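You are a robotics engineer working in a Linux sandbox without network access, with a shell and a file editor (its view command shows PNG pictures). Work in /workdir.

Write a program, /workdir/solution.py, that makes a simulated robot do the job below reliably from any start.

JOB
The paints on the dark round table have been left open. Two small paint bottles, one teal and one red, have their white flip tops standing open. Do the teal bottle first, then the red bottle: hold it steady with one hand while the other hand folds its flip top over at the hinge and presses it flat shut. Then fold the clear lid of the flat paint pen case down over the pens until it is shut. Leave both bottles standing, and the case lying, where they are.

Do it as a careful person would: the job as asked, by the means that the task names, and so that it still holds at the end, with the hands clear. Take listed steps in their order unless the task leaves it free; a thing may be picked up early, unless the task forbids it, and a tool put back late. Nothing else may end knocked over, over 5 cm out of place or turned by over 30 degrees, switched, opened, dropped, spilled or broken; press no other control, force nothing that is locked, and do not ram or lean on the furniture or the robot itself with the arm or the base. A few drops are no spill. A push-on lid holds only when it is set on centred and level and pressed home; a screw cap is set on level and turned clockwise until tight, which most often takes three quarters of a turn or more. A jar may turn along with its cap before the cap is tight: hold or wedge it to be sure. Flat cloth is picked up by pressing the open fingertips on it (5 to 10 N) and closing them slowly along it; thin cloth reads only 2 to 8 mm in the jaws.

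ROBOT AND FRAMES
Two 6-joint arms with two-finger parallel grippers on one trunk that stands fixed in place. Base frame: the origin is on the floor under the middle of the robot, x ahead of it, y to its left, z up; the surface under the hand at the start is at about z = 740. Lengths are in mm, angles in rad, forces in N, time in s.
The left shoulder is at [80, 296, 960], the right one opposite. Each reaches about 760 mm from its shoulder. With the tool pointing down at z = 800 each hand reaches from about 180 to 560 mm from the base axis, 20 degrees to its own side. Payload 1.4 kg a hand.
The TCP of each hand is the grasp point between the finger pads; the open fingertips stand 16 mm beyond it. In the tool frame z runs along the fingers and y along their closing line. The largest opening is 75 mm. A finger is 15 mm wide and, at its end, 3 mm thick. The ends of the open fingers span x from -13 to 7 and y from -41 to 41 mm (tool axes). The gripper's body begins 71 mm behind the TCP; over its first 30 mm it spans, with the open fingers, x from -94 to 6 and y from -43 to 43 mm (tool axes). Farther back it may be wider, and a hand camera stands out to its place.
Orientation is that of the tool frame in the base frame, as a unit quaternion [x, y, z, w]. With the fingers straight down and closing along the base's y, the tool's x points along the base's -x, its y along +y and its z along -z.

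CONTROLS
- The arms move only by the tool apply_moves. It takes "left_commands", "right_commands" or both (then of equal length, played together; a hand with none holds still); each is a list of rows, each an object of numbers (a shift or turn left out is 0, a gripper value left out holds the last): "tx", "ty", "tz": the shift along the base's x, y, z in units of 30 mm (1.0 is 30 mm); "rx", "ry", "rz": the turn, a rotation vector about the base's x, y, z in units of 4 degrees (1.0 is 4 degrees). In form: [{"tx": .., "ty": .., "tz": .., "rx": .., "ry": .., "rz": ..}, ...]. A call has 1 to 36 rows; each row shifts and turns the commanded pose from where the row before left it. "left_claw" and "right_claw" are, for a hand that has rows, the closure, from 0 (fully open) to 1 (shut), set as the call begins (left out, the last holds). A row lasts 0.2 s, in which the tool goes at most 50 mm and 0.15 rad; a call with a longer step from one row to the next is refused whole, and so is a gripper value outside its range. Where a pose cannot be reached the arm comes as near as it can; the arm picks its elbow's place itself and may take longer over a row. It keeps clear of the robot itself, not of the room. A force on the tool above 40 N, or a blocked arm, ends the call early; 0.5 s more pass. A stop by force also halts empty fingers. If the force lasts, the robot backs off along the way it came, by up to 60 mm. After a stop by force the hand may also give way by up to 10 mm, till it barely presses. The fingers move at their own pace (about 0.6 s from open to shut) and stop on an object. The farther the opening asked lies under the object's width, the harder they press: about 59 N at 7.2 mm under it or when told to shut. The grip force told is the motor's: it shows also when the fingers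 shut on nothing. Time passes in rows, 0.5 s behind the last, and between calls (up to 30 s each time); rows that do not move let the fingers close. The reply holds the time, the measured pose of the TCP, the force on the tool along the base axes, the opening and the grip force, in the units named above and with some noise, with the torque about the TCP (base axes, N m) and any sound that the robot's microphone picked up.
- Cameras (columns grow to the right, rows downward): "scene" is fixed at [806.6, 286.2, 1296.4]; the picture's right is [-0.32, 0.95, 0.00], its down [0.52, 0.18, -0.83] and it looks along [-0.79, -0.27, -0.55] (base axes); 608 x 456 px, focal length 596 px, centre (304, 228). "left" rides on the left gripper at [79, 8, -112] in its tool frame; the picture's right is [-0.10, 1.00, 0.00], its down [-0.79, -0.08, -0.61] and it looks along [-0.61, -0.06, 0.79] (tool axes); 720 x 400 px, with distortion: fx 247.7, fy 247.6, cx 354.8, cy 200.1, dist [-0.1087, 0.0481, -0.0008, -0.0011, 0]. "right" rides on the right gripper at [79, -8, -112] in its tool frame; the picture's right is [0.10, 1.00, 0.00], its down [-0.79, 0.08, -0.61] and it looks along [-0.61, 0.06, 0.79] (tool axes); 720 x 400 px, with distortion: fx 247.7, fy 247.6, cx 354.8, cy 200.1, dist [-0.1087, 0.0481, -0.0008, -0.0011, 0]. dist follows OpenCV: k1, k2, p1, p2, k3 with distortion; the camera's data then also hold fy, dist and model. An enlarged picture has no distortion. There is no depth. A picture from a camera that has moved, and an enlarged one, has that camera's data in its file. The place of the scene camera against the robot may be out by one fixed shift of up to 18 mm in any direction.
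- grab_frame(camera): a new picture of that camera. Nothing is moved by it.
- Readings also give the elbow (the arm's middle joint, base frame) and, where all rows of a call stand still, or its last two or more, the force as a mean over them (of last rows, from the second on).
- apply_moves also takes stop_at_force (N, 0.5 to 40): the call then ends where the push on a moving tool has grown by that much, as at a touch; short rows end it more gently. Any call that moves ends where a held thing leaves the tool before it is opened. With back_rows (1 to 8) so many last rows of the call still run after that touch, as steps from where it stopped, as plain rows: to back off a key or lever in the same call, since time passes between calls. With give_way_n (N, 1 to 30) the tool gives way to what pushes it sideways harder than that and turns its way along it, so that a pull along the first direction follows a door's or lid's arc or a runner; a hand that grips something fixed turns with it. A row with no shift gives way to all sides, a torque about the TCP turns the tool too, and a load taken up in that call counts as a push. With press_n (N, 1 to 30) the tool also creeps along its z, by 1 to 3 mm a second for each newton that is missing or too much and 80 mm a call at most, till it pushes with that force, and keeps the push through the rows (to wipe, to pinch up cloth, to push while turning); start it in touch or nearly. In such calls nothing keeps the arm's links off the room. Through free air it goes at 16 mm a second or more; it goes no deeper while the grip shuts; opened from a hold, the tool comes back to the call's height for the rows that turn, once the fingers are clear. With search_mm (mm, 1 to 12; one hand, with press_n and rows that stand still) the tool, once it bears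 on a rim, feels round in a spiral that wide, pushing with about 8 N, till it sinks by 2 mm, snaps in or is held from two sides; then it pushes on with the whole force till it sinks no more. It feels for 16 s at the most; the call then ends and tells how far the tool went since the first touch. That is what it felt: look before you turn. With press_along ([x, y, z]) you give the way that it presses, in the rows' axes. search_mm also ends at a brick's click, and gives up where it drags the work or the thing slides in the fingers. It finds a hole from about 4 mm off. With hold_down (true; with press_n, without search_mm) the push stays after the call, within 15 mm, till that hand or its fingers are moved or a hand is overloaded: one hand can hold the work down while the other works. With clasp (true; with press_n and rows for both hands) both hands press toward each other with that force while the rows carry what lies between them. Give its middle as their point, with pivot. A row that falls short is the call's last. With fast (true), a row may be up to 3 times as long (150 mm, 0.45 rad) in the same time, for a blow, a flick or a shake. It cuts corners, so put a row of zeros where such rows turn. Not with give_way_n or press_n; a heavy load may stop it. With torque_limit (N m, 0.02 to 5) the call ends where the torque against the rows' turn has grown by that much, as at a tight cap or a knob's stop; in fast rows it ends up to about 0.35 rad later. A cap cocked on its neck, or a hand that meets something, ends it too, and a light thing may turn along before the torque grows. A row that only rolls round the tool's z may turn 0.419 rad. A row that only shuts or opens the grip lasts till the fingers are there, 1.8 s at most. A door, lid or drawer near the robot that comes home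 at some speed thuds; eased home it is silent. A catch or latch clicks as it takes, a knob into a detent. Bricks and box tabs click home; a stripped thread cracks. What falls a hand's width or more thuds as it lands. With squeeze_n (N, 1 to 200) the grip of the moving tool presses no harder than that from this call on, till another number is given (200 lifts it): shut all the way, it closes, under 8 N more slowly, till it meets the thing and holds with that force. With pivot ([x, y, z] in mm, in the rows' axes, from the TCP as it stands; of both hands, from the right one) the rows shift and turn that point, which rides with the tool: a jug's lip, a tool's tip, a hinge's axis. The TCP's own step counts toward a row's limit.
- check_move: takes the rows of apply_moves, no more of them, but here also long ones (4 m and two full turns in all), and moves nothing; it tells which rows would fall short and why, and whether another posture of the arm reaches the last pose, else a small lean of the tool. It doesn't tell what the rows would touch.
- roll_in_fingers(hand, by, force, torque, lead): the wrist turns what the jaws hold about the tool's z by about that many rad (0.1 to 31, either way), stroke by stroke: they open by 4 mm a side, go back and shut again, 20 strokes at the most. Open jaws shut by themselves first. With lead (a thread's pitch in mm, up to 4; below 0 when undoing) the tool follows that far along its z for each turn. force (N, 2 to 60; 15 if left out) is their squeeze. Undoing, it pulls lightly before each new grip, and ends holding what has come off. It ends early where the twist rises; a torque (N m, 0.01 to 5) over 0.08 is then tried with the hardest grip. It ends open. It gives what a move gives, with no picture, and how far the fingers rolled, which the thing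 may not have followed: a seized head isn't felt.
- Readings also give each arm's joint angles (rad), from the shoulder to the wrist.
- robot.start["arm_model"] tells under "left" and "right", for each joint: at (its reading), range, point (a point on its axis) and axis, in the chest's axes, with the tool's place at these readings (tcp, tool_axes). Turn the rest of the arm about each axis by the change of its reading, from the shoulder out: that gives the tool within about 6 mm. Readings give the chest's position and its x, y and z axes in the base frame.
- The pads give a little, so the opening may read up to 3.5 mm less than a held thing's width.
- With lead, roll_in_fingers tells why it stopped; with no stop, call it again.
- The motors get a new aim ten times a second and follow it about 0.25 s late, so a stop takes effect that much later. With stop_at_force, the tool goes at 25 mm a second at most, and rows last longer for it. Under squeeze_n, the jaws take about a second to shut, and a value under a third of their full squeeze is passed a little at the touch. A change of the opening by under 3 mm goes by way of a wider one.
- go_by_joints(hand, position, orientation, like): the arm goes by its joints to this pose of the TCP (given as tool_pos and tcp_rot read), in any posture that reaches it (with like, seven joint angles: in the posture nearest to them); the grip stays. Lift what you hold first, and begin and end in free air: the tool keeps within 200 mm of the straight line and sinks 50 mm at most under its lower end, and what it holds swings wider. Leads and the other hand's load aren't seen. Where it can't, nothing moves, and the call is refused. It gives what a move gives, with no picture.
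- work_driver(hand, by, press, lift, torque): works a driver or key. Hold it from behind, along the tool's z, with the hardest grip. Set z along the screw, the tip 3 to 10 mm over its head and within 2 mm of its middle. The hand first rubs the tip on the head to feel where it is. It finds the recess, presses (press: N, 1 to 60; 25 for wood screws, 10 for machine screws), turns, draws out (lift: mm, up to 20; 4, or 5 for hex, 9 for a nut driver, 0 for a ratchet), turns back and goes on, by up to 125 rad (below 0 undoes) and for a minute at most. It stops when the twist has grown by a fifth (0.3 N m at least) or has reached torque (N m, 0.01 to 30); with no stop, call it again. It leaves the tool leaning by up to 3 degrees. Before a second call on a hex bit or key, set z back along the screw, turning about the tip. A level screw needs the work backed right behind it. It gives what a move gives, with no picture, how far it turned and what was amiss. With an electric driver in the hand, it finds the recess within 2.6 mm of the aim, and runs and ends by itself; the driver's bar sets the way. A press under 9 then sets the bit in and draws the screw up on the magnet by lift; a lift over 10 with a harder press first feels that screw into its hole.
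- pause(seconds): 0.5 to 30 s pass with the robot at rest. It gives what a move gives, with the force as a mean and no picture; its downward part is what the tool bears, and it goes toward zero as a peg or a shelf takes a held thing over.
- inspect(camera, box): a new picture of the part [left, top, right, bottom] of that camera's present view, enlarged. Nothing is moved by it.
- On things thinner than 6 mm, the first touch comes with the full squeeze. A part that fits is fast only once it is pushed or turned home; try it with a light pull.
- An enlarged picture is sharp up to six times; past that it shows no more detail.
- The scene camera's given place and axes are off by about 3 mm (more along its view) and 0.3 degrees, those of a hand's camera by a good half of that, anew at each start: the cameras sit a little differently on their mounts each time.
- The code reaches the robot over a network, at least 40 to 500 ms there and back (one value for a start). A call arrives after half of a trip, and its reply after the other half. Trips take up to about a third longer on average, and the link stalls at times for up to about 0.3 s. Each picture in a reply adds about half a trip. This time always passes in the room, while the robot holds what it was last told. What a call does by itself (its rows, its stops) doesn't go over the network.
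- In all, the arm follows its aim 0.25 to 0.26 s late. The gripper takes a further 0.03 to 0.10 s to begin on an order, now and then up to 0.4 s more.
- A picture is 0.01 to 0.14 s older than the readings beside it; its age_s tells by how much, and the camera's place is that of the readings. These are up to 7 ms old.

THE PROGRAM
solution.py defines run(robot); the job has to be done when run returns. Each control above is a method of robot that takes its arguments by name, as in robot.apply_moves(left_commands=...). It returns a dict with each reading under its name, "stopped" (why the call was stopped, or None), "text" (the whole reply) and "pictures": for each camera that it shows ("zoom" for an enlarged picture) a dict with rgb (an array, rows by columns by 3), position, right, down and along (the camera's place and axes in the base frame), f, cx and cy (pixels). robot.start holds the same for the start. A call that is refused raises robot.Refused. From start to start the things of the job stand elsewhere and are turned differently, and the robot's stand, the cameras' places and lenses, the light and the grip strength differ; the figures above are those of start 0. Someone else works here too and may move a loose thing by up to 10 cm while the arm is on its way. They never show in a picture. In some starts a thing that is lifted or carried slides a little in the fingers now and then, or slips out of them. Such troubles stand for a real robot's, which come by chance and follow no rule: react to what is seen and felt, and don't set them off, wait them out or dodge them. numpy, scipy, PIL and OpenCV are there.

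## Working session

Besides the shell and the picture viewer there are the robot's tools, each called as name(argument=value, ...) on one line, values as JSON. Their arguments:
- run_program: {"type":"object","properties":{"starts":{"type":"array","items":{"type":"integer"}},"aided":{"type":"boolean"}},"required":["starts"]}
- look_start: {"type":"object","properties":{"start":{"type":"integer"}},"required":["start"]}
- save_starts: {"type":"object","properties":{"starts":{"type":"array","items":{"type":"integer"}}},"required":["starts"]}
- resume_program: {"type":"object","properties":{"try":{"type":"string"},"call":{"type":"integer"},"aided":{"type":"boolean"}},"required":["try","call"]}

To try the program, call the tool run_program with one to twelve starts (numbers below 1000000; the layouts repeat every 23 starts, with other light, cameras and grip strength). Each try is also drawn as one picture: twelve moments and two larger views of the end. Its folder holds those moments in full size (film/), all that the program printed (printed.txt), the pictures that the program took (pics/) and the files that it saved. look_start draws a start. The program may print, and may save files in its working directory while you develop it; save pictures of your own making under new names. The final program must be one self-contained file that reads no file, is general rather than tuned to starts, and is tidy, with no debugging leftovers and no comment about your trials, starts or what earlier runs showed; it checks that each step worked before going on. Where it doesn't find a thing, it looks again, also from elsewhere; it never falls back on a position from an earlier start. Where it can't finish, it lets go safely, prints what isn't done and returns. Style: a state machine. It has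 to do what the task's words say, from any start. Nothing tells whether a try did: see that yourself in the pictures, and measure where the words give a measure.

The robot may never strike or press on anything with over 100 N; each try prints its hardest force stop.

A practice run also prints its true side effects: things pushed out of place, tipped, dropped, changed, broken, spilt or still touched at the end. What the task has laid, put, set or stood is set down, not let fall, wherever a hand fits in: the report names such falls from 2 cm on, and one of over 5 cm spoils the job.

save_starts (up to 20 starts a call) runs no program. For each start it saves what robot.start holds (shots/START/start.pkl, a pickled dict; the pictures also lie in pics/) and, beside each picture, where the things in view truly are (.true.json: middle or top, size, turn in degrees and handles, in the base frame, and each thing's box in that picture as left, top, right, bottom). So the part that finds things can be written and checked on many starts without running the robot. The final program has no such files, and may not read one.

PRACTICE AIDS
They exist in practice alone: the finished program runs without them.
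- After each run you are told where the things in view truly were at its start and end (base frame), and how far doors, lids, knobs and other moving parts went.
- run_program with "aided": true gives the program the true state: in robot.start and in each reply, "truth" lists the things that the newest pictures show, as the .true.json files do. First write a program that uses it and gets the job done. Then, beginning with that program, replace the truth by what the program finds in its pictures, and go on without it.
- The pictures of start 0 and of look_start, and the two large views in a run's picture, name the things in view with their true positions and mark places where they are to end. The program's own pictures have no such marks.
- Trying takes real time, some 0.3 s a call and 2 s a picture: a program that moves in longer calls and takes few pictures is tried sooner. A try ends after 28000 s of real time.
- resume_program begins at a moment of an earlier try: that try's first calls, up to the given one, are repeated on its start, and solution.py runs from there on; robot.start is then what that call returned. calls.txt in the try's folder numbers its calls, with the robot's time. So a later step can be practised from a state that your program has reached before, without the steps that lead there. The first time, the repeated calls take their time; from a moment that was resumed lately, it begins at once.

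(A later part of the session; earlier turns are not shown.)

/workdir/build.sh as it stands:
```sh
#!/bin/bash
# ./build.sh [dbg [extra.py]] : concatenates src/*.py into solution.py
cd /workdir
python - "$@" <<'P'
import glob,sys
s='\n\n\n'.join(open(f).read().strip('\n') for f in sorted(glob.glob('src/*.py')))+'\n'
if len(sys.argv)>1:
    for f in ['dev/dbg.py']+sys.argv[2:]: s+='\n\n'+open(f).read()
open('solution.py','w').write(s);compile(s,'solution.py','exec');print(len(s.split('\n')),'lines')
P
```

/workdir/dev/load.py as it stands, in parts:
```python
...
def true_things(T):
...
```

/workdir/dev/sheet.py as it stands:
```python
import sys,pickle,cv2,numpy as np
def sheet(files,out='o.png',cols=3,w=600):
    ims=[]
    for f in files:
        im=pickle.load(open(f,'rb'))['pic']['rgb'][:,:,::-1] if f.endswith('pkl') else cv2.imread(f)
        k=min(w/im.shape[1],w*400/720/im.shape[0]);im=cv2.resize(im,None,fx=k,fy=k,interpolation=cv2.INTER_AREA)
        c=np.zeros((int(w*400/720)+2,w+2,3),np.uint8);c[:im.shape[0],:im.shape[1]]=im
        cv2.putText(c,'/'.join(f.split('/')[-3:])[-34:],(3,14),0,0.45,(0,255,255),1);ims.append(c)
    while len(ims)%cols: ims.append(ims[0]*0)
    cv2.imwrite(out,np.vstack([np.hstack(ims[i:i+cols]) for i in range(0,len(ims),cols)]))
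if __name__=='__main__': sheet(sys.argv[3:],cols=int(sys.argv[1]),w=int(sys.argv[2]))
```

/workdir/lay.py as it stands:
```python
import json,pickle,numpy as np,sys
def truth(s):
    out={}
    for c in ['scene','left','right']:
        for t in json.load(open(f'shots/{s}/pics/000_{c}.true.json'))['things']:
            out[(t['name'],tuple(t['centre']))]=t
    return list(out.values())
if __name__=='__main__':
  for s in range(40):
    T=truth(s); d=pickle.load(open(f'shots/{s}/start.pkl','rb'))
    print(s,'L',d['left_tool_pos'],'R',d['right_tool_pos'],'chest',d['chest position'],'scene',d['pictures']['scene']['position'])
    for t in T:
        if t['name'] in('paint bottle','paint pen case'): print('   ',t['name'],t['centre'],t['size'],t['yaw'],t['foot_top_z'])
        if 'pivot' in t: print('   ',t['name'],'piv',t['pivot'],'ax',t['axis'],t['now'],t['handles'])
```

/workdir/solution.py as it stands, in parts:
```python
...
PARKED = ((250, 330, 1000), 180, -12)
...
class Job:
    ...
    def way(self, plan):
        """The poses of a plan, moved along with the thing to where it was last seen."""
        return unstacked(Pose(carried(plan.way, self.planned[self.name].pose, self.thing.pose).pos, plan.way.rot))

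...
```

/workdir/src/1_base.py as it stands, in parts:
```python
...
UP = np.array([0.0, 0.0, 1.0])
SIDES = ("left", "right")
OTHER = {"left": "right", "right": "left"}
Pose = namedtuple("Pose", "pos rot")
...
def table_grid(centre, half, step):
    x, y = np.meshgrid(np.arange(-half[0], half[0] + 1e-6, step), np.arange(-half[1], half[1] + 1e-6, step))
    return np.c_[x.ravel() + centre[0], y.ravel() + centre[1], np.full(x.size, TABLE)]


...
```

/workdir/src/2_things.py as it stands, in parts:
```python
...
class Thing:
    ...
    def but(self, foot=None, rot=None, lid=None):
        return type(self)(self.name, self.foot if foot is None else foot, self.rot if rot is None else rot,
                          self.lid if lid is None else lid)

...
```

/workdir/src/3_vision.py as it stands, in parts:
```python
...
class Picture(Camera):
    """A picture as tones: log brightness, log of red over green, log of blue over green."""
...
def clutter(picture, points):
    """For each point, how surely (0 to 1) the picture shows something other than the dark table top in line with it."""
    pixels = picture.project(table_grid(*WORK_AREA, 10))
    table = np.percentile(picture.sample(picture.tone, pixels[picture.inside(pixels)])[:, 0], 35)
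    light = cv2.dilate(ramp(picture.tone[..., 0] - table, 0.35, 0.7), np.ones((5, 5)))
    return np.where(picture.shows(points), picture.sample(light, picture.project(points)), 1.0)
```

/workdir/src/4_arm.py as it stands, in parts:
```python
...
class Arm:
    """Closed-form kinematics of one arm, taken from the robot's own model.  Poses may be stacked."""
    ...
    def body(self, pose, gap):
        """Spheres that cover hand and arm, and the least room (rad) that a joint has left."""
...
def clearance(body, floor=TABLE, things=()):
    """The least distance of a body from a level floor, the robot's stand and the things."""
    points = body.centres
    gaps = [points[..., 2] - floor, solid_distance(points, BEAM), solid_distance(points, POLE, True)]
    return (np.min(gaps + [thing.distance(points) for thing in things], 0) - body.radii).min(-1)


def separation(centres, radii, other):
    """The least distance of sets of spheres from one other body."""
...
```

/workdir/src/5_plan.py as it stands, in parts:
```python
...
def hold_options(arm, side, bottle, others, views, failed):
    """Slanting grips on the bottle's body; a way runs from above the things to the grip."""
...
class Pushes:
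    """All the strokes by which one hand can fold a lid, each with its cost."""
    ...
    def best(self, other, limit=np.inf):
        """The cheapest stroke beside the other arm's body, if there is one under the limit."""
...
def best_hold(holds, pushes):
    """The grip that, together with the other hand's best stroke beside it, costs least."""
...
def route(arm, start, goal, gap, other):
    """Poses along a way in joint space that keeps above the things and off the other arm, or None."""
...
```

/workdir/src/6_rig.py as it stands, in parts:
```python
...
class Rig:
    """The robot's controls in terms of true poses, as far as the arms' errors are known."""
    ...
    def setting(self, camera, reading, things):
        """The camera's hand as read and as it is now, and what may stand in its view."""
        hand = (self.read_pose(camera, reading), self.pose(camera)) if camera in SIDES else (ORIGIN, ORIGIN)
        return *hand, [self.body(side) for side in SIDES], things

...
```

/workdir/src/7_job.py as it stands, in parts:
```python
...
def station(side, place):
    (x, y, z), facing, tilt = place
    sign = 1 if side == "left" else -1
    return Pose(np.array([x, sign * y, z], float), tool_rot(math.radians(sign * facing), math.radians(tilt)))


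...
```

```bash
cd /workdir && cat src/6_rig.py src/7_job.py
```

```text
# ---------------------------------------------------------------- moving and looking

class Rig:
    """The robot's controls in terms of true poses, as far as the arms' errors are known."""

    def __init__(self, robot):
        self.robot, self.reading = robot, robot.start
        self.models = {side: Arm(robot.start, side) for side in SIDES}  # the arms as they are read
        self.arms = dict(self.models)  # and as they truly are
        self.sightings = {side: [] for side in SIDES}
        self.aims = {side: self.angles(side) for side in SIDES}  # the joint angles last commanded
        self.clicked = False

    def read_pose(self, side, reading):
        return Pose(np.array(reading[f"{side}_tool_pos"], float), Rotation.from_quat(reading[f"{side}_tcp_rot"]).as_matrix())

    def angles(self, side):
        return self.models[side].inverse(self.read_pose(side, self.reading))

    def pose(self, side):
        return self.arms[side].forward(self.angles(side))

    def command(self, side):
        return self.arms[side].forward(self.aims[side])

    def gap(self, side):
        return self.reading[f"{side}_finger_gap"]

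    def body(self, side):
        return self.arms[side].body(self.pose(side), self.gap(side))

    def calibrate(self, side, things):
        """Learn the arm's errors from things that its camera has just seen; returns them as they then stand."""
        before = self.pose(side)
        self.sightings[side] += [(self.angles(side), *carried(thing.pose, before, ORIGIN), TABLE + thing.CENTRE[2])
                                 for thing in things]
        self.arms[side] = self.models[side].calibrated(self.sightings[side])
        return [thing.at(carried(thing.pose, before, self.pose(side))) for thing in things]

    def play(self, side, poses, step=30.0, gap=None, rest=0, pressing=False, **options):
        """Command the hand through the poses, `step` mm a row at most, and listen for a click."""
        before, aims = self.angles(side), [self.aims[side]] + [self.arms[side].inverse(pose) for pose in poses]
        way, rows = [self.models[side].forward(angles) for angles in aims], []
        for last, pose in zip(way, way[1:]):
            shift, twist = pose.pos - last.pos, turn_between(last.rot, pose.rot)
            count = int(max(np.linalg.norm(shift) / step, np.linalg.norm(twist) / 0.13)) + 1
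            values = np.r_[shift / 30, np.degrees(twist) / 4] / count
            rows += [dict(zip(("tx", "ty", "tz", "rx", "ry", "rz"), values.tolist()))] * count
        rows += [{"tx": 0.0}] * rest
        if gap is not None:
            options[f"{side}_claw"] = 1 - gap / 75
        for first in range(0, len(rows), 36):
            try:
                self.reading = self.robot.apply_moves(**{f"{side}_commands": rows[first:first + 36]}, **options)
            except self.robot.Refused as refusal:
                self.lose_track(side, f"a move was refused: {refusal}")
            self.clicked |= "click" in str(self.reading.get("heard"))
            if self.reading["stopped"] or any(words in self.reading["text"] for words in ("out of reach", "leant on")):
                self.lose_track(side, "an arm was stopped on its way")
        self.aims[side] = aims[-1]
        if not pressing:
            self.settle(side, self.angles(side) - before)

    def settle(self, side, moved):
        """Rows only add to the aim, so correct the record of it by where the joints that moved have come to rest."""
        if not is_near(self.pose(side), self.command(side), 32, 0.2):
            self.lose_track(side, "a hand did not get where it was sent")
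        drift = self.angles(side) + FRICTION * np.sign(moved) - self.aims[side]
        self.aims[side] = self.aims[side] + 0.3 * drift * (np.abs(moved) > 0.005)

    def lose_track(self, side, reason):
        self.aims[side] = self.angles(side)
        raise Setback(reason)

    def reach(self, side, goal, step=8.0, tolerance=2.0, tries=3):
        """Go straight to a pose, aiming each joint as far beyond it as its friction holds it back."""
        arm = self.arms[side]
        for _ in range(tries):
            wanted, now = arm.inverse(goal), self.angles(side)
            way = np.sign(wanted - now)
            lead = way * np.clip(way * (self.aims[side] - now), FRICTION, 2.5 * FRICTION)
            self.play(side, [arm.forward(wanted + lead)], step)
            if is_near(self.pose(side), goal, tolerance, 0.1):
                return
        if tries > 1 and not is_near(self.pose(side), goal, 9, 0.1):
            raise Setback("something is in a hand's way")

    def travel(self, side, goal, gap):
        """Go to a pose high over the table."""
        if is_near(self.command(side), goal, 8, 0.05) and abs(self.gap(side) - gap) < 5:
            return
        way = route(self.arms[side], self.command(side), goal, max(gap, self.gap(side)), self.body(OTHER[side]))
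        if way is None:
            raise Setback("one arm is in the other's way")
        self.play(side, way, gap=gap, rest=1)

    def rise(self, side):
        """Lift the hand straight up till it is clear of the things."""
        now = self.pose(side)
        missing = SKY + 10 - now.pos[2] - lowest(hand_spheres(self.gap(side)), now.rot)
        if missing > 15:
            self.reach(side, shifted(now, missing * UP), 15, tries=1)

    def setting(self, camera, reading, things):
        """The camera's hand as read and as it is now, and what may stand in its view."""
        hand = (self.read_pose(camera, reading), self.pose(camera)) if camera in SIDES else (ORIGIN, ORIGIN)
        return *hand, [self.body(side) for side in SIDES], things

    def camera(self, camera, things=()):
        return Camera(self.robot.start["pictures"][camera], *self.setting(camera, self.robot.start, things))

    def grab(self, camera):
        data = self.robot.grab_frame(camera=camera)["pictures"][camera]
        return Picture(data, *self.setting(camera, self.reading, ()))

    def zoom(self, camera, thing, slack, others):
        """An enlarged picture of a thing, with `slack` mm of room around it."""
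        room = slack * np.r_[np.eye(3), -np.eye(3)] * [1, 1, 0.5]
        part = self.camera(camera).box_round((thing.corners()[:, None] + room).reshape(-1, 3))
        data = self.robot.inspect(camera=camera, box=part)["pictures"]["zoom"]
        return Picture(data, *self.setting(camera, self.reading, others))
# ---------------------------------------------------------------- the job

NAMES = {"teal": "the teal bottle's flip top", "red": "the red bottle's flip top", "case": "the pen case's lid"}
ATTEMPTS, PLANS, STROKES = 6, 4, 2

# Poses of the left hand, mirrored for the right one: TCP, then facing and tilt in degrees.
PARKED = ((250, 330, 1000), 180, -12)
LOOKOUTS = (((270, 150, 990), 180, -12), ((330, 290, 960), 130, -25), ((240, 130, 950), 170, -30), ((430, 230, 960), 90, -15))


def station(side, place):
    (x, y, z), facing, tilt = place
    sign = 1 if side == "left" else -1
    return Pose(np.array([x, sign * y, z], float), tool_rot(math.radians(sign * facing), math.radians(tilt)))


def has_moved(thing, before, slack=16):
    return not is_near(thing.pose, before.pose, slack, 0.25)


class State(Enum):
    SURVEY = auto()
    REACH = auto()
    GRIP = auto()
    AIM = auto()
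    FOLD = auto()
    CHECK = auto()
    RELEASE = auto()
    RECOVER = auto()
    END = auto()


class Job:
    """The state machine.  Each state is a method that returns the next state; a Setback leads to RECOVER."""

    def __init__(self, robot):
        self.rig = Rig(robot)
        self.todo = list(NAMES)
        self.things = {}  # the things as they were last seen
        self.planned = {}  # and as they stood when the last plan was made
        self.failed = []  # the poses at which ways began that led to a setback
        self.views = []  # the table as both hands saw it in the survey
        self.hold = self.push = self.trouble = None
        self.attempts = self.plans = self.strokes = self.presses = 0

    def run(self):
        steps = {State.SURVEY: self.survey, State.REACH: self.reach, State.GRIP: self.grip, State.AIM: self.aim,
                 State.FOLD: self.fold, State.CHECK: self.check, State.RELEASE: self.release, State.RECOVER: self.recover}
        state = State.SURVEY
        while state is not State.END:
            try:
                state = steps[state]()
            except Setback as setback:
                self.trouble, state = setback, State.RECOVER
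        if self.todo:
            print(f"Not done: {', '.join(NAMES[name] for name in self.todo)} not shut; {self.trouble}.")
        else:
            print("Both flip tops and the pen case are shut.")

    @property
    def name(self):
        return self.todo[0]

    @property
    def thing(self):
        return self.things[self.name]

    def others(self, name=None):
        return [thing for thing in self.things.values() if thing.name != (name or self.name)]

    def is_shut(self):
        """A lid is shut if it has clicked and does not look open, or if it lies flat after being pressed twice."""
        return self.thing.lid < 5 * SHUT if self.rig.clicked else self.thing.lid < SHUT and self.presses > 1

    def begin(self):
        """The state in which the work on the next open lid begins."""
        if self.is_shut():
            self.todo.pop(0)
            self.attempts, self.strokes, self.presses, self.failed = 0, 0, 0, []
        self.hold, self.push, self.plans, self.rig.clicked = None, None, 0, False
        if not self.todo:
            return State.END
        if self.name not in self.things:
            return State.SURVEY
        return State.AIM if self.name == "case" else State.REACH

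    # ------------------------------------------------------------ looking

    def look(self, camera, fitter, guess, slack):
        return fitter(self.rig.zoom(camera, guess, slack, self.others(guess.name)), guess)

    def note(self, camera, things):
        if things and camera in SIDES:
            things = self.rig.calibrate(camera, things)
        self.things.update({thing.name: thing.upright() for thing in things})

    def in_view(self, camera, name):
        """The share of a thing that a camera should see."""
        return self.rig.camera(camera, self.others(name)).shows(self.things[name].corners()).mean()

    def confirm(self, side, name):
        """Measure a thing where it should stand; tells whether it is there."""
        fit = self.look(side, read_lid if name == self.name and self.strokes else track, self.things[name], 20)
        if fit.trusted:
            self.note(side, [fit.thing])
        return fit.trusted

    def search(self, camera, names):
        """Look all over the table for things; returns the names of those found."""
        picture, found = self.rig.grab(camera), []
        for name in names:
            for guess in candidates(picture, name, *WORK_AREA, 4.0, 2):
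                fit = self.look(camera, measure, self.things.get(name, guess).but(guess.foot), 28)
                if fit.trusted:
                    found.append(fit.thing)
                    break
        self.note(camera, found)
        return [thing.name for thing in found]

    def locate(self, camera, names):
        """Find things where they last stood, if the camera is calibrated, or else anywhere; returns the names found."""
        known = [name for name in names if name in self.things and self.rig.sightings.get(camera)]
        found = [name for name in known if self.in_view(camera, name) > 0.2 and self.confirm(camera, name)]
        rest = [name for name in names if name not in found]
        return found + self.search(camera, rest) if rest else found

    def look_round(self, side):
        """Measure the thing to be worked on and its neighbours; tells whether the plan still suits them."""
        neighbours = [other.name for other in self.others()
                      if other.distance(self.thing.corners()).min() < 150 and self.in_view(side, other.name) > 0.6]
        if self.name not in self.locate(side, [self.name] + neighbours):
            raise Setback(f"{NAMES[self.name]} is no longer where it was seen")
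        return not any(has_moved(self.things[name], thing) for name, thing in self.planned.items())

    def look_closer(self, side, slack=16):
        if not self.confirm(side, self.name) or has_moved(self.thing, self.planned[self.name], slack):
            raise Setback(f"{NAMES[self.name]} is no longer where it was seen")

    # ------------------------------------------------------------ planning

    def pushes(self, side):
        return Pushes(self.rig.arms[side], side, self.thing, self.others(), self.failed)

    def adopt(self, plan):
        self.plans, self.planned = self.plans + 1, dict(self.things)
        if plan is None or self.plans > PLANS:
            raise Setback(f"the hands found no way to {NAMES[self.name]}")
        return plan

    def way(self, plan):
        """The poses of a plan, moved along with the thing to where it was last seen."""
        return unstacked(Pose(carried(plan.way, self.planned[self.name].pose, self.thing.pose).pos, plan.way.rot))

    def park(self, side):
        self.rig.rise(side)
        self.rig.travel(side, station(side, PARKED), 0)

    # ------------------------------------------------------------ the states

    def survey(self):
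        """Look from ever other places till all things are found and each hand has seen some."""
        rig, missing = self.rig, list(NAMES)
        for i in range(len(LOOKOUTS)):
            for side in sorted(SIDES, key=lambda side: -abs(rig.pose(side).pos[1])):
                rig.travel(side, station(side, LOOKOUTS[(self.attempts + i) % len(LOOKOUTS)]), 0)
            for camera in SIDES + ("scene",):
                found = self.locate(camera, NAMES if camera in SIDES and not rig.sightings[camera] else missing)
                missing = [name for name in missing if name not in found]
            if not missing and all(rig.sightings.values()):
                break
        if self.name in missing:
            raise Setback(f"{NAMES[self.name]} was not found")
        self.views = [rig.grab(side) for side in SIDES]
        return self.begin()

    def reach(self):
        """Choose a grip that leaves room for the other hand, and bring the holding hand over the bottle."""
        rig = self.rig
        holds = [hold for side in SIDES
                 for hold in hold_options(rig.arms[side], side, self.thing, self.others(), self.views, self.failed)]
        self.hold = self.adopt(best_hold(holds, {side: self.pushes(side) for side in SIDES}))
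        self.park(OTHER[self.hold.side])
        rig.travel(self.hold.side, self.way(self.hold)[0], OPENING)
        return State.GRIP if self.look_round(self.hold.side) else State.REACH

    def grip(self):
        """Bring the open fingers round the bottle by sight, and shut them gently."""
        rig, side = self.rig, self.hold.side
        for index in (1, 2, 4):
            rig.reach(side, self.way(self.hold)[index], 10, 4.0, 2)
            self.look_closer(side)
        goal = self.way(self.hold)[-1]
        if not is_near(rig.pose(side), goal, 3, 0.05):
            rig.reach(side, goal, 5)
        rig.play(side, [rig.pose(side)], gap=0, rest=7, squeeze_n=20)
        if abs(rig.gap(side) - HELD_GAP) > 5:
            raise Setback(f"the fingers did not get hold of the {self.name} bottle")
        self.plans = 0
        return State.AIM

    def aim(self):
        """Choose a stroke, and bring the shut fingers of a free hand over the lid."""
        rig = self.rig
        if self.hold:
            options = [self.pushes(OTHER[self.hold.side]).best(rig.body(self.hold.side))]
        else:
            options = [self.pushes(side).best(rig.arms[OTHER[side]].body(station(OTHER[side], PARKED), 0)) for side in SIDES]
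        self.push = self.adopt(min(filter(None, options), key=lambda push: push.cost, default=None))
        side = self.push.side
        if not self.hold:
            self.park(OTHER[side])
        rig.travel(side, self.way(self.push)[0], 0)
        if self.hold:
            self.look_closer(side, 30)
        return State.FOLD if self.hold or self.look_round(side) else State.AIM

    def fold(self):
        """Come down behind the lid, sweep it over its hinge, press it home, and lift off straight."""
        rig, side = self.rig, self.push.side
        lookout, above, behind, *sweep = self.way(self.push)
        rig.reach(side, above, 10, 2.5)
        rig.reach(side, behind, 6, 3.0, 2)
        self.strokes += 1
        for pose in sweep:
            rig.reach(side, pose, 5, tries=1)
        for _ in range(6):
            latched = rig.clicked
            miss = np.clip(sweep[-1].pos - rig.pose(side).pos, -3, 3) * [0.5, 0.5, 0]
            rig.play(side, [shifted(rig.command(side), miss - 6 * UP)], 3, pressing=True)
            if latched:
                break
        self.presses += 1
        rig.play(side, [shifted(rig.pose(side), 30 * UP)], 10)
        rig.play(side, [Pose(np.r_[rig.command(side).pos[:2], lookout.pos[2]], lookout.rot), lookout], 15, rest=1)
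        return State.CHECK

    def check(self):
        """Look at the lid, and fold it again if it is not shut."""
        seen = self.confirm(self.push.side, self.name)
        if self.rig.clicked and not seen:
            self.things[self.name] = self.thing.but(lid=0.0)
        if self.is_shut():
            return State.RELEASE
        self.rig.clicked = False
        if not seen or self.strokes % STROKES == 0 or has_moved(self.thing, self.planned[self.name], 30):
            raise Setback(f"{NAMES[self.name]} did not stay shut")
        return State.FOLD

    def release(self):
        """Take the hands away, and see that a bottle still stands."""
        self.park(self.push.side)
        if self.hold:
            side = self.hold.side
            self.let_go(side)
            if not self.confirm(side, self.name):
                raise Setback(f"the {self.name} bottle was not seen standing")
            self.park(side)
        return self.begin()

    def let_go(self, side):
        """Open the holding hand and draw it back the way it came."""
        rig = self.rig
        rig.play(side, [], gap=OPENING, rest=5)
        now, high = rig.pose(side), self.hold.way.pos[0]
        if now.pos[2] < high[2] - 15:
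            rig.reach(side, shifted(now, -45 * now.rot[:, 2]), 10, tries=1)
            rig.reach(side, Pose(high, now.rot), 12, tries=1)

    def recover(self):
        """Get both hands clear, the free one first, and look afresh if there is an attempt left."""
        holder = self.hold.side if self.hold else None
        for side in sorted(SIDES, key=lambda side: side == holder):
            for move in (self.let_go, self.park) if side == holder else (self.park,):
                with suppress(Setback):
                    move(side)
        if self.push or self.hold:
            self.failed.append(unstacked((self.push or self.hold).way)[0])
        self.hold = self.push = None
        self.attempts += 1
        return State.SURVEY if self.attempts < ATTEMPTS else State.END


def run(robot):
    Job(robot).run()
```

```bash
cd /workdir && cat dev/p3.py dev/load.py dev/dbg.py && ls dev runs | head -100
```

```text
exec(open('/workdir/dev/load.py').read())
def ang(R):
    f=math.degrees(math.atan2(R[1,0],R[0,0]));return f'f{f:.0f} tilt{math.degrees(math.acos(min(1,-R[2,2]))):.0f}'
for s in map(int,sys.argv[1:]) if len(sys.argv)>1 else range(23):
    st=pickle.load(open(f'shots/{s}/start.pkl','rb'));W=true_things(truth(s));A={h:Arm(st,h) for h in SIDES}
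    park={h:Pose(np.array([250,330*g,1000.]),tool_rot(math.pi,-.2)) for h,g in(('left',1),('right',-1))}
    o=f'{s:2d}'
    for n in('teal','red'):
        t=time.time();others=[b for k,b in W.items() if k!=n]
        holds=[h for side in SIDES for h in hold_options(A[side],side,park[side],W[n],others,lambda p:0)]
        P={side:Pushes(A[side],side,park[side],W[n],others) for side in SIDES}
        h=best_hold(holds,P)
        if h is None: o+=f' | {n} NONE';continue
        p=P[OTHER[h.side]].best(h.body);pb=A[p.side].body(p.way,0);hb=A[h.side].body(h.way,64)
        r1=route(A[h.side],park[h.side],Pose(h.way.pos[0],h.way.rot[0]),64,A[p.side].body(park[p.side],0))
        r2=route(A[p.side],park[p.side],Pose(p.way.pos[0],p.way.rot[0]),0,h.body)
        o+=f' | {n} {h.side[0]} {ang(h.way.rot[0])} h{h.way.pos[-1,2]-740:.0f} c{h.cost:.0f} cl{clearance(hb,0,others).min():.0f} rm{hb.room.min():.2f}; {ang(p.way.rot[0])} c{p.cost:.0f} sep{separation(pb.centres,pb.radii,h.body).min():.0f} rm{pb.room.min():.2f} r{len(r1 or [])},{len(r2 or [])} {time.time()-t:.0f}s'
        W[n]=W[n].but(lid=0.)
    others=[W['teal'],W['red']];t=time.time()
    p=min((Pushes(A[side],side,park[side],W['case'],others).best(A[OTHER[side]].body(park[OTHER[side]],0)) for side in SIDES),key=lambda p:p.cost if p else 1e9)
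    o+=f' | case {p.side[0]} {ang(p.way.rot[0])} c{p.cost:.0f} cl{clearance(A[p.side].body(p.way,0),0,others).min():.0f} off{(p.way.pos[2]-W["case"].pivot)@W["case"].rot[:,1]:.0f} {time.time()-t:.0f}s'
    print(o,flush=True)
import glob,pickle,time,sys,os,json
sys.path.insert(0,'/workdir');sys.path.insert(0,'/workdir/dev')
for _f in sorted(glob.glob('/workdir/src/*.py')): exec(compile(open(_f).read(),_f,'exec'))
from sheet import sheet
from lay import truth
def draw(data,things):
    pic=Picture(data);im=np.array(data['rgb']).copy()
    for b in things:
      for part,local,normal in outline(pic,b,b.PARTS):
        for u in pic.project(b.place(part,local)): cv2.circle(im,(int(u[0]*8),int(u[1]*8)),8,(0,255,0) if part not in b.BASE else (255,255,0),-1,cv2.LINE_AA,3)
    return im[:,:,::-1]
def yaw(b): return math.degrees(math.atan2(b.rot[1,0],b.rot[0,0]))
def desc(b): return f'{b.name} c{b.centre.round(1)} lean{np.degrees(b.rot[:2,2]).round(1)} yaw {yaw(b):.1f} lid {math.degrees(b.lid):.1f}'
def true_things(T):
    B=[];out={}
    for t in T:
        if t['name']=='paint bottle flip top' and t['pivot'][0]<600:
            a=math.atan2(t['axis'][0],-t['axis'][1]);B.append((np.array(t['pivot'])+13.4*heading(a)-98*UP,turn(a*UP),math.radians(t['now'])))
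        if t['name']=='paint pen case': out['case']=Case('case',[*t['centre'][:2],740],turn(math.radians(t['yaw']-90)*UP))
    B.sort(key=lambda b:-b[0][0])
    for n,b in zip(('teal','red'),B): out[n]=Bottle(n,*b)
    return out
def loadm(f):
    d=pickle.load(open(f,'rb'));d['data']['rgb']=cv2.imdecode(d['data']['rgb'],1)
    mk=lambda t:(Case if t[0]=='case' else Bottle)(*t)
    d['guess'],d['out']=mk(d['guess']),mk(d['out']);d['pic']=Picture(d['data'],*[Pose(*h) for h in d.get('hand',[ORIGIN,ORIGIN])],[Body(*b) for b in d['bodies']],[mk(t) for t in d.get('things',[])]);return d
def drawm(d,things):
    pic=d['pic'];im=np.array(d['data']['rgb']).copy()
    for b in things:
      for part,local,normal in outline(pic,b,b.PARTS):
        for u in pic.project(b.place(part,local)): cv2.circle(im,(int(u[0]*8),int(u[1]*8)),10,(0,255,0) if part not in b.BASE else (255,0,255),-1,cv2.LINE_AA,3)
    return im[:,:,::-1].copy()
# ---- debugging tail (never in the final file)
import pickle as _pk, time as _tm
_LOG=[];_S={'n':0,'rig':None,'t0':_tm.time(),'c0':_tm.process_time()}
def _print(*a):
    with open('dbg.txt','a') as f: print(*a,file=f)
def _yaw(b): return math.degrees(math.atan2(b.rot[1,0],b.rot[0,0]))
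def _desc(b): return f'{b.name} c{b.centre.round(1)} lean{np.degrees(b.rot[:2,2]).round(1)} yaw {_yaw(b):.1f} lid {math.degrees(b.lid):.1f}'
def _ang(R): return f'{"UP" if R[2,0]>0 else "DN"} f{math.degrees(math.atan2(R[1,0],R[0,0])):.0f} tilt{math.degrees(math.acos(min(1,-R[2,2]))):.0f}'
_pi=Picture.__init__
def _pinit(self,data,*s):
    _pi(self,data,*s);self.data=data;self.s=s
Picture.__init__=_pinit
_t=lambda b:(b.name,b.foot,b.rot,b.lid)
_lk=Job.look
def _look(self,camera,fitter,guess,slack):
    keep=[]
    def g(picture,guess):
        keep.append(picture);return fitter(picture,guess)
    out=_lk(self,camera,g,guess,slack);p=keep[0]
    _S['n']+=1;d=dict(p.data);d['rgb']=cv2.imencode('.png',np.asarray(d['rgb']))[1]
    _pk.dump(dict(kind=fitter.__name__,data=d,hand=[tuple(x) for x in p.s[:2]],bodies=[tuple(b) for b in p.bodies],things=[_t(b) for b in p.things],guess=_t(guess),out=_t(out[0]),q=out[1],e=out[2],cam=camera,state=_S.get('state')),open(f'm{_S["n"]:03d}.pkl','wb'))
    _print(f'    m{_S["n"]:03d} {fitter.__name__} {camera} {"ok" if out.trusted else "NO"} q{out[1]:.2f} e{out[2]:.0f} {_desc(out[0])} moved {np.linalg.norm(out[0].centre-guess.centre):.1f}')
    return out
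Job.look=_look
_cal=Rig.calibrate
def _calib(self,side,things):
    out=_cal(self,side,things);_print(f'      cal {side} {np.degrees(self.models[side].at-self.arms[side].at).round(1)}',[b.centre.round(1).tolist() for b in out]);return out
Rig.calibrate=_calib
_r=Rig.reach
def _reach(self,side,goal,*a,**k):
    _S['goal']=goal
    try: return _r(self,side,goal,*a,**k)
    finally: _S['goal']=None
Rig.reach=_reach
_p=Rig.play
def _play(self,side,poses,*a,**k):
    try: return _p(self,side,poses,*a,**k)
    finally:
        r=self.reading;c=self.command(side);p=self.pose(side);g=_S.get('goal')
        _LOG.append(dict(side=side,t=r['time'],aim=self.aims[side],q=self.angles(side),pose=tuple(p),goal=g and tuple(g),F=r[side+'_wrist_force'],state=_S.get('state'),k=dict(k)));_pk.dump(dict(log=_LOG,start={k:v for k,v in self.robot.start.items() if k!='pictures'}),open('log.pkl','wb'))
        known=('tool_pos','tcp_rot','wrist_force','torque','finger_gap','gripper_force','joint angles','elbow','chest','time','mean force','joints allow','truth')
        e=[l[:200] for l in r['text'].split('\n') if l and not any(w in l.split(':')[0] for w in known)]
        _print(f'      {side[0]} t{r["time"]} at {p.pos.round(1)} {"err" if g else "lag"} {(p.pos-(g or c).pos).round(1)} F{r[side+"_wrist_force"]} gap {self.gap(side)}',e or '')
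Rig.play=_play
def _wrapstate(name):
    f=getattr(Job,name)
    def g(self):
        _S['state']=name
        _print(f'{name.upper()} {self.todo[:1]} real {_tm.time()-_S["t0"]:.0f}s cpu {_tm.process_time()-_S["c0"]:.0f}s', f'TROUBLE {self.trouble}' if name=='recover' else '')
        if name=='recover': print(f't{self.rig.reading["time"]} TROUBLE {self.trouble}')
        try: return f(self)
        finally:
            if name=='reach' and self.hold: _print(f'  hold {self.hold.side} {_ang(self.hold.way.rot[0])} h{self.hold.way.pos[-1,2]-TABLE:.0f} cost {self.hold.cost:.0f}')
            if name=='aim' and self.push: _print(f'  push {self.push.side} {_ang(self.push.way.rot[0])} cost {self.push.cost:.0f}')
            if name in('survey',):
                for b in self.things.values(): _print('  world',_desc(b))
    setattr(Job,name,g)
for _n in('survey','reach','grip','aim','fold','check','release','recover'): _wrapstate(_n)
dev:
bot2.py
c1.py
cal.py
dbg.py
e1.py
e2.py
e3.py
e4.py
e5.py
f1.py
f2.py
kin.py
lib0.py
load.py
ms.py
p1.py
p2.py
p3.py
p4.py
p5.py
plan.py
r1.py
r2.py
s1.py
sheet.py
show1.py
sub.py
t1.py
t2.py
t3.py
t4.py
v1.py
v2.py
v3.py
vis.py

runs:
003_start0
004_start22
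005_start22
006_start22
007_start22
008_start22
009_start22
010_start0
010_start12
010_start20
011_start47
011_start52
011_start58
011_start60
011_start65
011_start66
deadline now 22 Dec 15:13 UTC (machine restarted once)
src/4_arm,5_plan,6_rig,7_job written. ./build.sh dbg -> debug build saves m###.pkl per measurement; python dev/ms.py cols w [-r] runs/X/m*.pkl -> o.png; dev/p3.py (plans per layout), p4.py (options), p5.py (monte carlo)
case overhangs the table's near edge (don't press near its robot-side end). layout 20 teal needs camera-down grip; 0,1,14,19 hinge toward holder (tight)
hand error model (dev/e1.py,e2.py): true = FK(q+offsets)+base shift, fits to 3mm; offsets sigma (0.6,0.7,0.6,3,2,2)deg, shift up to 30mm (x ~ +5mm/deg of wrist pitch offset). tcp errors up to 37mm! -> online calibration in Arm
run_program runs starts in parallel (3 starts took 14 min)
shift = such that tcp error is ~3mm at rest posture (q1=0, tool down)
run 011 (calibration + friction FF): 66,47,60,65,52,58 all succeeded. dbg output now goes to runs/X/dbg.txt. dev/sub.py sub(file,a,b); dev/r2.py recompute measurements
```

```bash
cd /workdir && cat > dev/c2.py <<'E'
exec(open('/workdir/dev/load.py').read())
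import json
ims=[]
for run,a,b in [('011_start47','004_left','009_right')]:
    print(sorted(os.listdir(f'runs/{run}/pics'))[:30])
    views=[]
    for n in (a,b):
        d=json.load(open(f'runs/{run}/pics/{n}.json'));print(d.keys())
        d['rgb']=cv2.imread(f'runs/{run}/pics/{n}.png')[:,:,::-1]
        views.append(Picture(d));ims.append(d['rgb'][:,:,::-1].copy())
    g=table_grid((450,0),(300,400),3)+25*UP
    nx=201
    maps=[clutter(p,g).reshape(-1,nx) for p in views];maps.append(np.min(maps,0))
    m=np.hstack([x.T[::-1,::-1] for x in maps])
    m=cv2.cvtColor((m*255).astype(np.uint8),cv2.COLOR_GRAY2BGR);m=cv2.resize(m,(1440,int(m.shape[0]*1440/m.shape[1])))
    cv2.imwrite('o.png',np.vstack([np.hstack(ims),m]))
E
python dev/c2.py
```

```text
['000_left.json', '000_left.png', '000_right.json', '000_right.png', '000_scene.json', '000_scene.png', '004_left.json', '004_left.png', '005_zoom.json', '005_zoom.png', '006_zoom.json', '006_zoom.png', '007_zoom.json', '007_zoom.png', '008_zoom.json', '008_zoom.png', '009_right.json', '009_right.png', '010_zoom.json', '010_zoom.png', '011_zoom.json', '011_zoom.png', '012_zoom.json', '012_zoom.png', '014_scene.json', '014_scene.png', '018_zoom.json', '018_zoom.png', '019_zoom.json', '019_zoom.png']
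dict_keys(['position', 'right', 'down', 'along', 'f', 'cx', 'cy', 'fy', 'dist', 'model', 'age_s'])
dict_keys(['position', 'right', 'down', 'along', 'f', 'cx', 'cy', 'fy', 'dist', 'model', 'age_s'])
```

View /workdir/o.png

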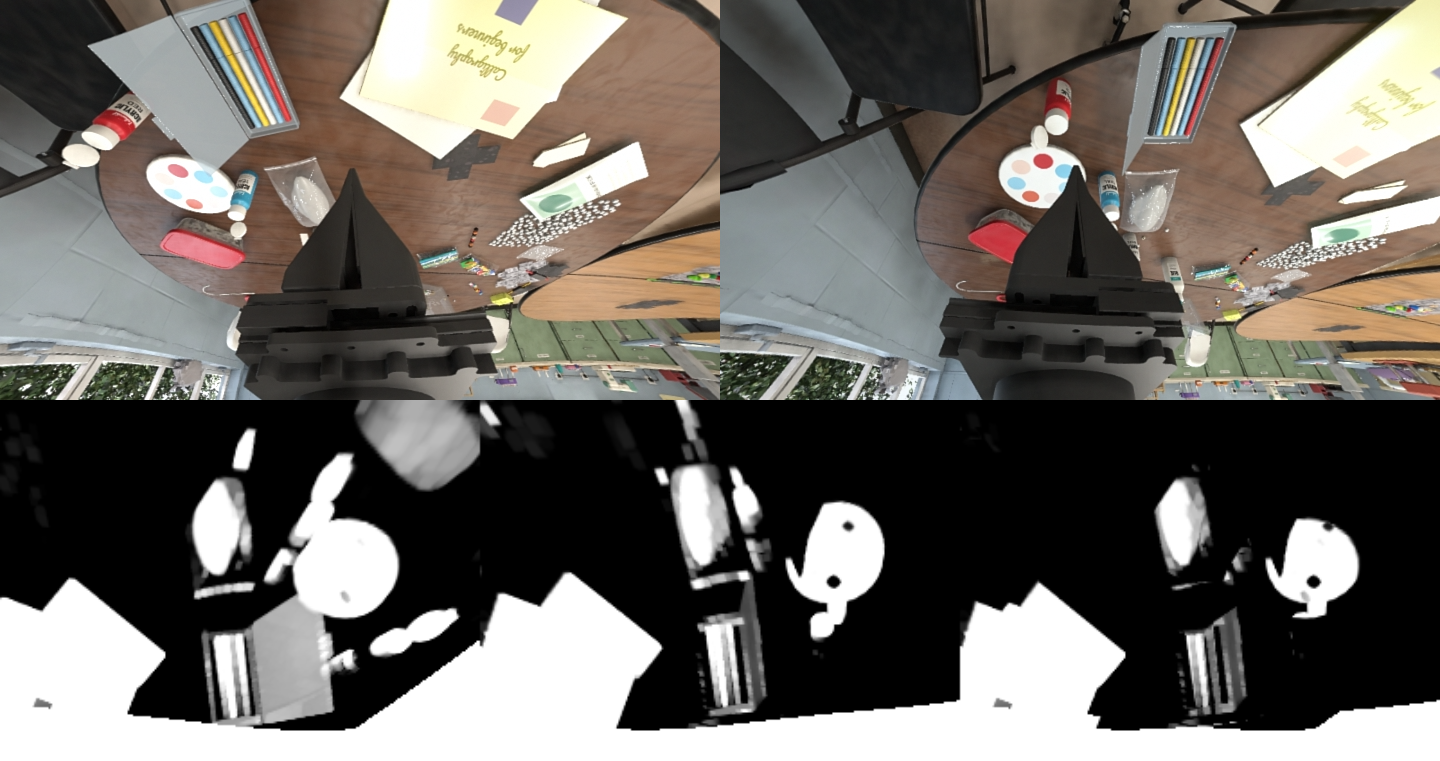

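```bash
cd /workdir && cat > dev/p3.py <<'E'
exec(open('/workdir/dev/load.py').read())
def ang(R):
    f=math.degrees(math.atan2(R[1,0],R[0,0]));return f'{"U" if R[2,0]>0 else "D"}f{f:.0f} t{math.degrees(math.acos(min(1,-R[2,2]))):.0f}'
for s in map(int,sys.argv[1:]) if len(sys.argv)>1 else range(23):
    st=pickle.load(open(f'shots/{s}/start.pkl','rb'));W=true_things(truth(s));A={h:Arm(st,h) for h in SIDES}
    park={h:station(h,PARKED) for h in SIDES}
    class R: start=st
    rig=Rig(R);views=[Picture(st['pictures'][c],*rig.setting(c,st,())) for c in SIDES+('scene',)]
    o=f'{s:2d}'
    for n in('teal','red'):
        t=time.time();others=[b for k,b in W.items() if k!=n]
        holds=[h for side in SIDES for h in hold_options(A[side],side,W[n],others,views,[])]
        P={side:Pushes(A[side],side,W[n],others,[]) for side in SIDES}
        h=best_hold(holds,P)
        if h is None: o+=f' | {n} NONE';continue
        p=P[OTHER[h.side]].best(h.body);pb=A[p.side].body(p.way,0);hb=A[h.side].body(h.way,64)
        r1=route(A[h.side],park[h.side],Pose(h.way.pos[0],h.way.rot[0]),64,A[p.side].body(park[p.side],0))
        r2=route(A[p.side],park[p.side],Pose(p.way.pos[0],p.way.rot[0]),0,h.body)
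        o+=f' | {n} {h.side[0]} {ang(h.way.rot[0])} h{h.way.pos[-1,2]-740:.0f} c{h.cost:.0f} cl{clearance(hb,0,others).min():.0f} rm{hb.room.min():.2f}; {ang(p.way.rot[0])} c{p.cost:.0f} sep{separation(pb.centres,pb.radii,h.body).min():.0f} rm{pb.room.min():.2f} r{len(r1 or [])},{len(r2 or [])} {time.time()-t:.0f}s'
        W[n]=W[n].but(lid=0.)
    others=[W['teal'],W['red']];t=time.time()
    p=min((Pushes(A[side],side,W['case'],others,[]).best(A[OTHER[side]].body(park[OTHER[side]],0)) for side in SIDES),key=lambda p:p.cost if p else 1e9)
    o+=f' | case {p.side[0]} {ang(p.way.rot[0])} c{p.cost:.0f} cl{clearance(A[p.side].body(p.way,0),0,others).min():.0f} off{(p.way.pos[2]-W["case"].pivot)@W["case"].rot[:,1]:.0f}'
    print(o,flush=True)
E
(python dev/p3.py $(seq 0 11) > /tmp/a.txt & python dev/p3.py $(seq 12 22) > /tmp/b.txt; wait; cat /tmp/a.txt /tmp/b.txt)
```

```text
 0 | teal l Uf-102 t37 h60 c11 cl32 rm0.35; Uf159 t49 c17 sep24 rm0.77 r24,28 2s | red r Uf108 t54 h63 c38 cl13 rm0.25; Uf-135 t24 c32 sep16 rm0.30 r27,24 2s | case r Uf165 t12 c16 cl23 off-60
 1 | teal l Uf-102 t37 h60 c9 cl49 rm0.19; Df-176 t50 c27 sep20 rm0.25 r34,22 1s | red r Uf78 t54 h63 c5 cl65 rm0.29; Uf180 t36 c53 sep11 rm0.24 r23,25 3s | case r Df180 t12 c8 cl29 off-1
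 2 | teal l Uf-90 t46 h62 c2 cl34 rm0.13; Uf125 t27 c13 sep29 rm0.48 r29,28 2s | red r Uf90 t50 h63 c0 cl62 rm0.48; Uf-123 t17 c10 sep26 rm0.17 r23,32 2s | case l Df30 t0 c10 cl27 off1
 3 | teal l Uf-102 t50 h63 c0 cl36 rm0.43; Df180 t36 c12 sep31 rm0.42 r27,23 2s | red r Uf84 t50 h63 c0 cl35 rm0.18; Uf-175 t33 c16 sep30 rm0.26 r25,27 2s | case r Df120 t0 c13 cl28 off-35
 4 | teal l Uf-108 t37 h60 c9 cl32 rm0.41; Uf144 t49 c17 sep26 rm0.66 r27,28 2s | red r Uf84 t50 h63 c1 cl35 rm0.18; Uf-155 t27 c14 sep27 rm0.70 r25,26 2s | case l Df90 t0 c14 cl32 off60
 5 | teal l Uf-102 t46 h62 c0 cl46 rm0.29; Uf125 t27 c13 sep30 rm0.28 r23,32 2s | red r Uf102 t50 h63 c0 cl46 rm0.46; Uf-135 t24 c13 sep27 rm0.17 r23,29 2s | case l Df105 t0 c14 cl28 off60
 6 | teal l Uf-102 t50 h63 c2 cl36 rm0.28; Df180 t36 c12 sep31 rm0.24 r25,26 2s | red r Uf96 t50 h58 c38 cl41 rm0.27; Uf-138 t17 c31 sep15 rm0.18 r26,27 4s | case l Df105 t0 c8 cl31 off-0
 7 | teal l Uf-90 t50 h63 c3 cl36 rm0.31; Uf123 t17 c12 sep25 rm0.33 r26,31 2s | red r Uf84 t46 h56 c0 cl81 rm0.18; Uf-125 t27 c20 sep29 rm0.25 r26,30 2s | case l Df105 t0 c8 cl25 off-0
 8 | teal l Uf-108 t46 h62 c7 cl35 rm0.18; Uf125 t27 c13 sep28 rm0.39 r26,30 2s | red r Uf102 t50 h63 c0 cl75 rm0.26; Uf37 t38 c16 sep28 rm0.56 r21,29 2s | case l Df105 t0 c8 cl39 off-0
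 9 | teal l Uf-90 t46 h62 c3 cl34 rm0.31; Uf125 t27 c13 sep29 rm0.39 r26,30 2s | red r Uf96 t50 h58 c3 cl50 rm0.28; Uf-135 t24 c15 sep22 rm0.21 r24,28 2s | case l Df105 t0 c12 cl24 off-35
10 | teal l Uf-90 t50 h63 c0 cl36 rm0.45; Uf140 t27 c13 sep28 rm0.33 r24,30 2s | red r Uf90 t50 h63 c0 cl80 rm0.19; Uf-125 t27 c13 sep31 rm0.20 r26,29 2s | case l Df105 t0 c8 cl34 off-0
11 | teal l Uf-108 t46 h62 c4 cl35 rm0.18; Uf125 t27 c13 sep28 rm0.39 r26,30 2s | red r Uf108 t46 h56 c0 cl75 rm0.34; Uf-120 t24 c13 sep27 rm0.15 r22,32 2s | case l Df90 t0 c8 cl26 off0
12 | teal l Uf-102 t50 h63 c0 cl50 rm0.16; Uf-37 t38 c16 sep29 rm0.48 r24,30 2s | red r Uf96 t42 h60 c3 cl28 rm0.19; Df45 t48 c19 sep25 rm0.63 r27,30 2s | case l Df90 t0 c10 cl22 off0
13 | teal l Uf-84 t50 h63 c1 cl36 rm0.15; Uf123 t17 c12 sep24 rm0.33 r28,31 2s | red r Uf108 t46 h56 c0 cl52 rm0.50; Uf-120 t24 c13 sep27 rm0.26 r22,29 2s | case l Df120 t0 c14 cl24 off-35
14 | teal l Uf-90 t50 h63 c0 cl36 rm0.31; Uf123 t17 c12 sep25 rm0.33 r26,31 2s | red r Uf90 t54 h63 c5 cl56 rm0.20; Uf-170 t27 c41 sep12 rm0.19 r25,24 4s | case l Df90 t0 c12 cl30 off35
15 | teal l Uf-108 t50 h63 c5 cl36 rm0.23; Df180 t36 c12 sep29 rm0.42 r27,23 2s | red r Uf108 t50 h63 c10 cl62 rm0.15; Uf25 t33 c16 sep25 rm0.32 r22,31 2s | case l Df30 t0 c10 cl27 off1
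16 | teal l Uf-108 t50 h63 c0 cl36 rm0.23; Df180 t36 c12 sep29 rm0.42 r27,23 2s | red r Uf96 t46 h56 c7 cl20 rm0.35; Uf-120 t24 c18 sep27 rm0.31 r25,30 2s | case l Df60 t0 c13 cl37 off36
17 | teal l Uf-84 t50 h63 c26 cl36 rm0.15; Uf123 t17 c12 sep24 rm0.33 r28,31 2s | red r Uf90 t46 h62 c10 cl56 rm0.17; Uf-130 t33 c15 sep31 rm0.20 r26,30 2s | case l Df105 t0 c12 cl27 off-35
18 | teal l Uf-84 t50 h63 c1 cl36 rm0.15; Uf123 t17 c12 sep24 rm0.33 r28,31 2s | red r Uf90 t50 h63 c0 cl79 rm0.49; Uf-123 t17 c12 sep25 rm0.17 r23,32 2s | case l Df105 t0 c8 cl36 off-0
19 | teal l Uf-96 t50 h63 c11 cl36 rm0.29; Df180 t36 c12 sep31 rm0.42 r27,23 2s | red l Uf6 t42 h60 c8 cl19 rm0.15; Uf160 t33 c30 sep13 rm0.28 r35,18 3s | case r Df120 t0 c9 cl27 off-0
20 | teal r Df-72 t60 h60 c15 cl31 rm0.36; Uf-130 t33 c32 sep12 rm0.64 r28,18 2s | red r Uf108 t50 h63 c0 cl74 rm0.38; Uf-125 t27 c13 sep28 rm0.24 r23,29 2s | case l Df105 t0 c8 cl29 off-0
21 | teal l Uf-108 t50 h63 c0 cl36 rm0.23; Df180 t36 c12 sep29 rm0.42 r27,23 2s | red r Uf84 t50 h63 c0 cl47 rm0.27; Uf-140 t27 c11 sep30 rm0.41 r24,29 2s | case r Df135 t0 c14 cl25 off-36
22 | teal l Uf-108 t42 h60 c0 cl32 rm0.35; Uf110 t27 c13 sep25 rm0.18 r27,30 2s | red r Uf72 t50 h63 c1 cl81 rm0.20; Df15 t36 c17 sep24 rm0.27 r25,30 2s | case r Df120 t0 c9 cl34 off-0
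```

```bash
cd /workdir && ./build.sh dbg && cp -r src old/src_012
```

```text
1292 lines
```

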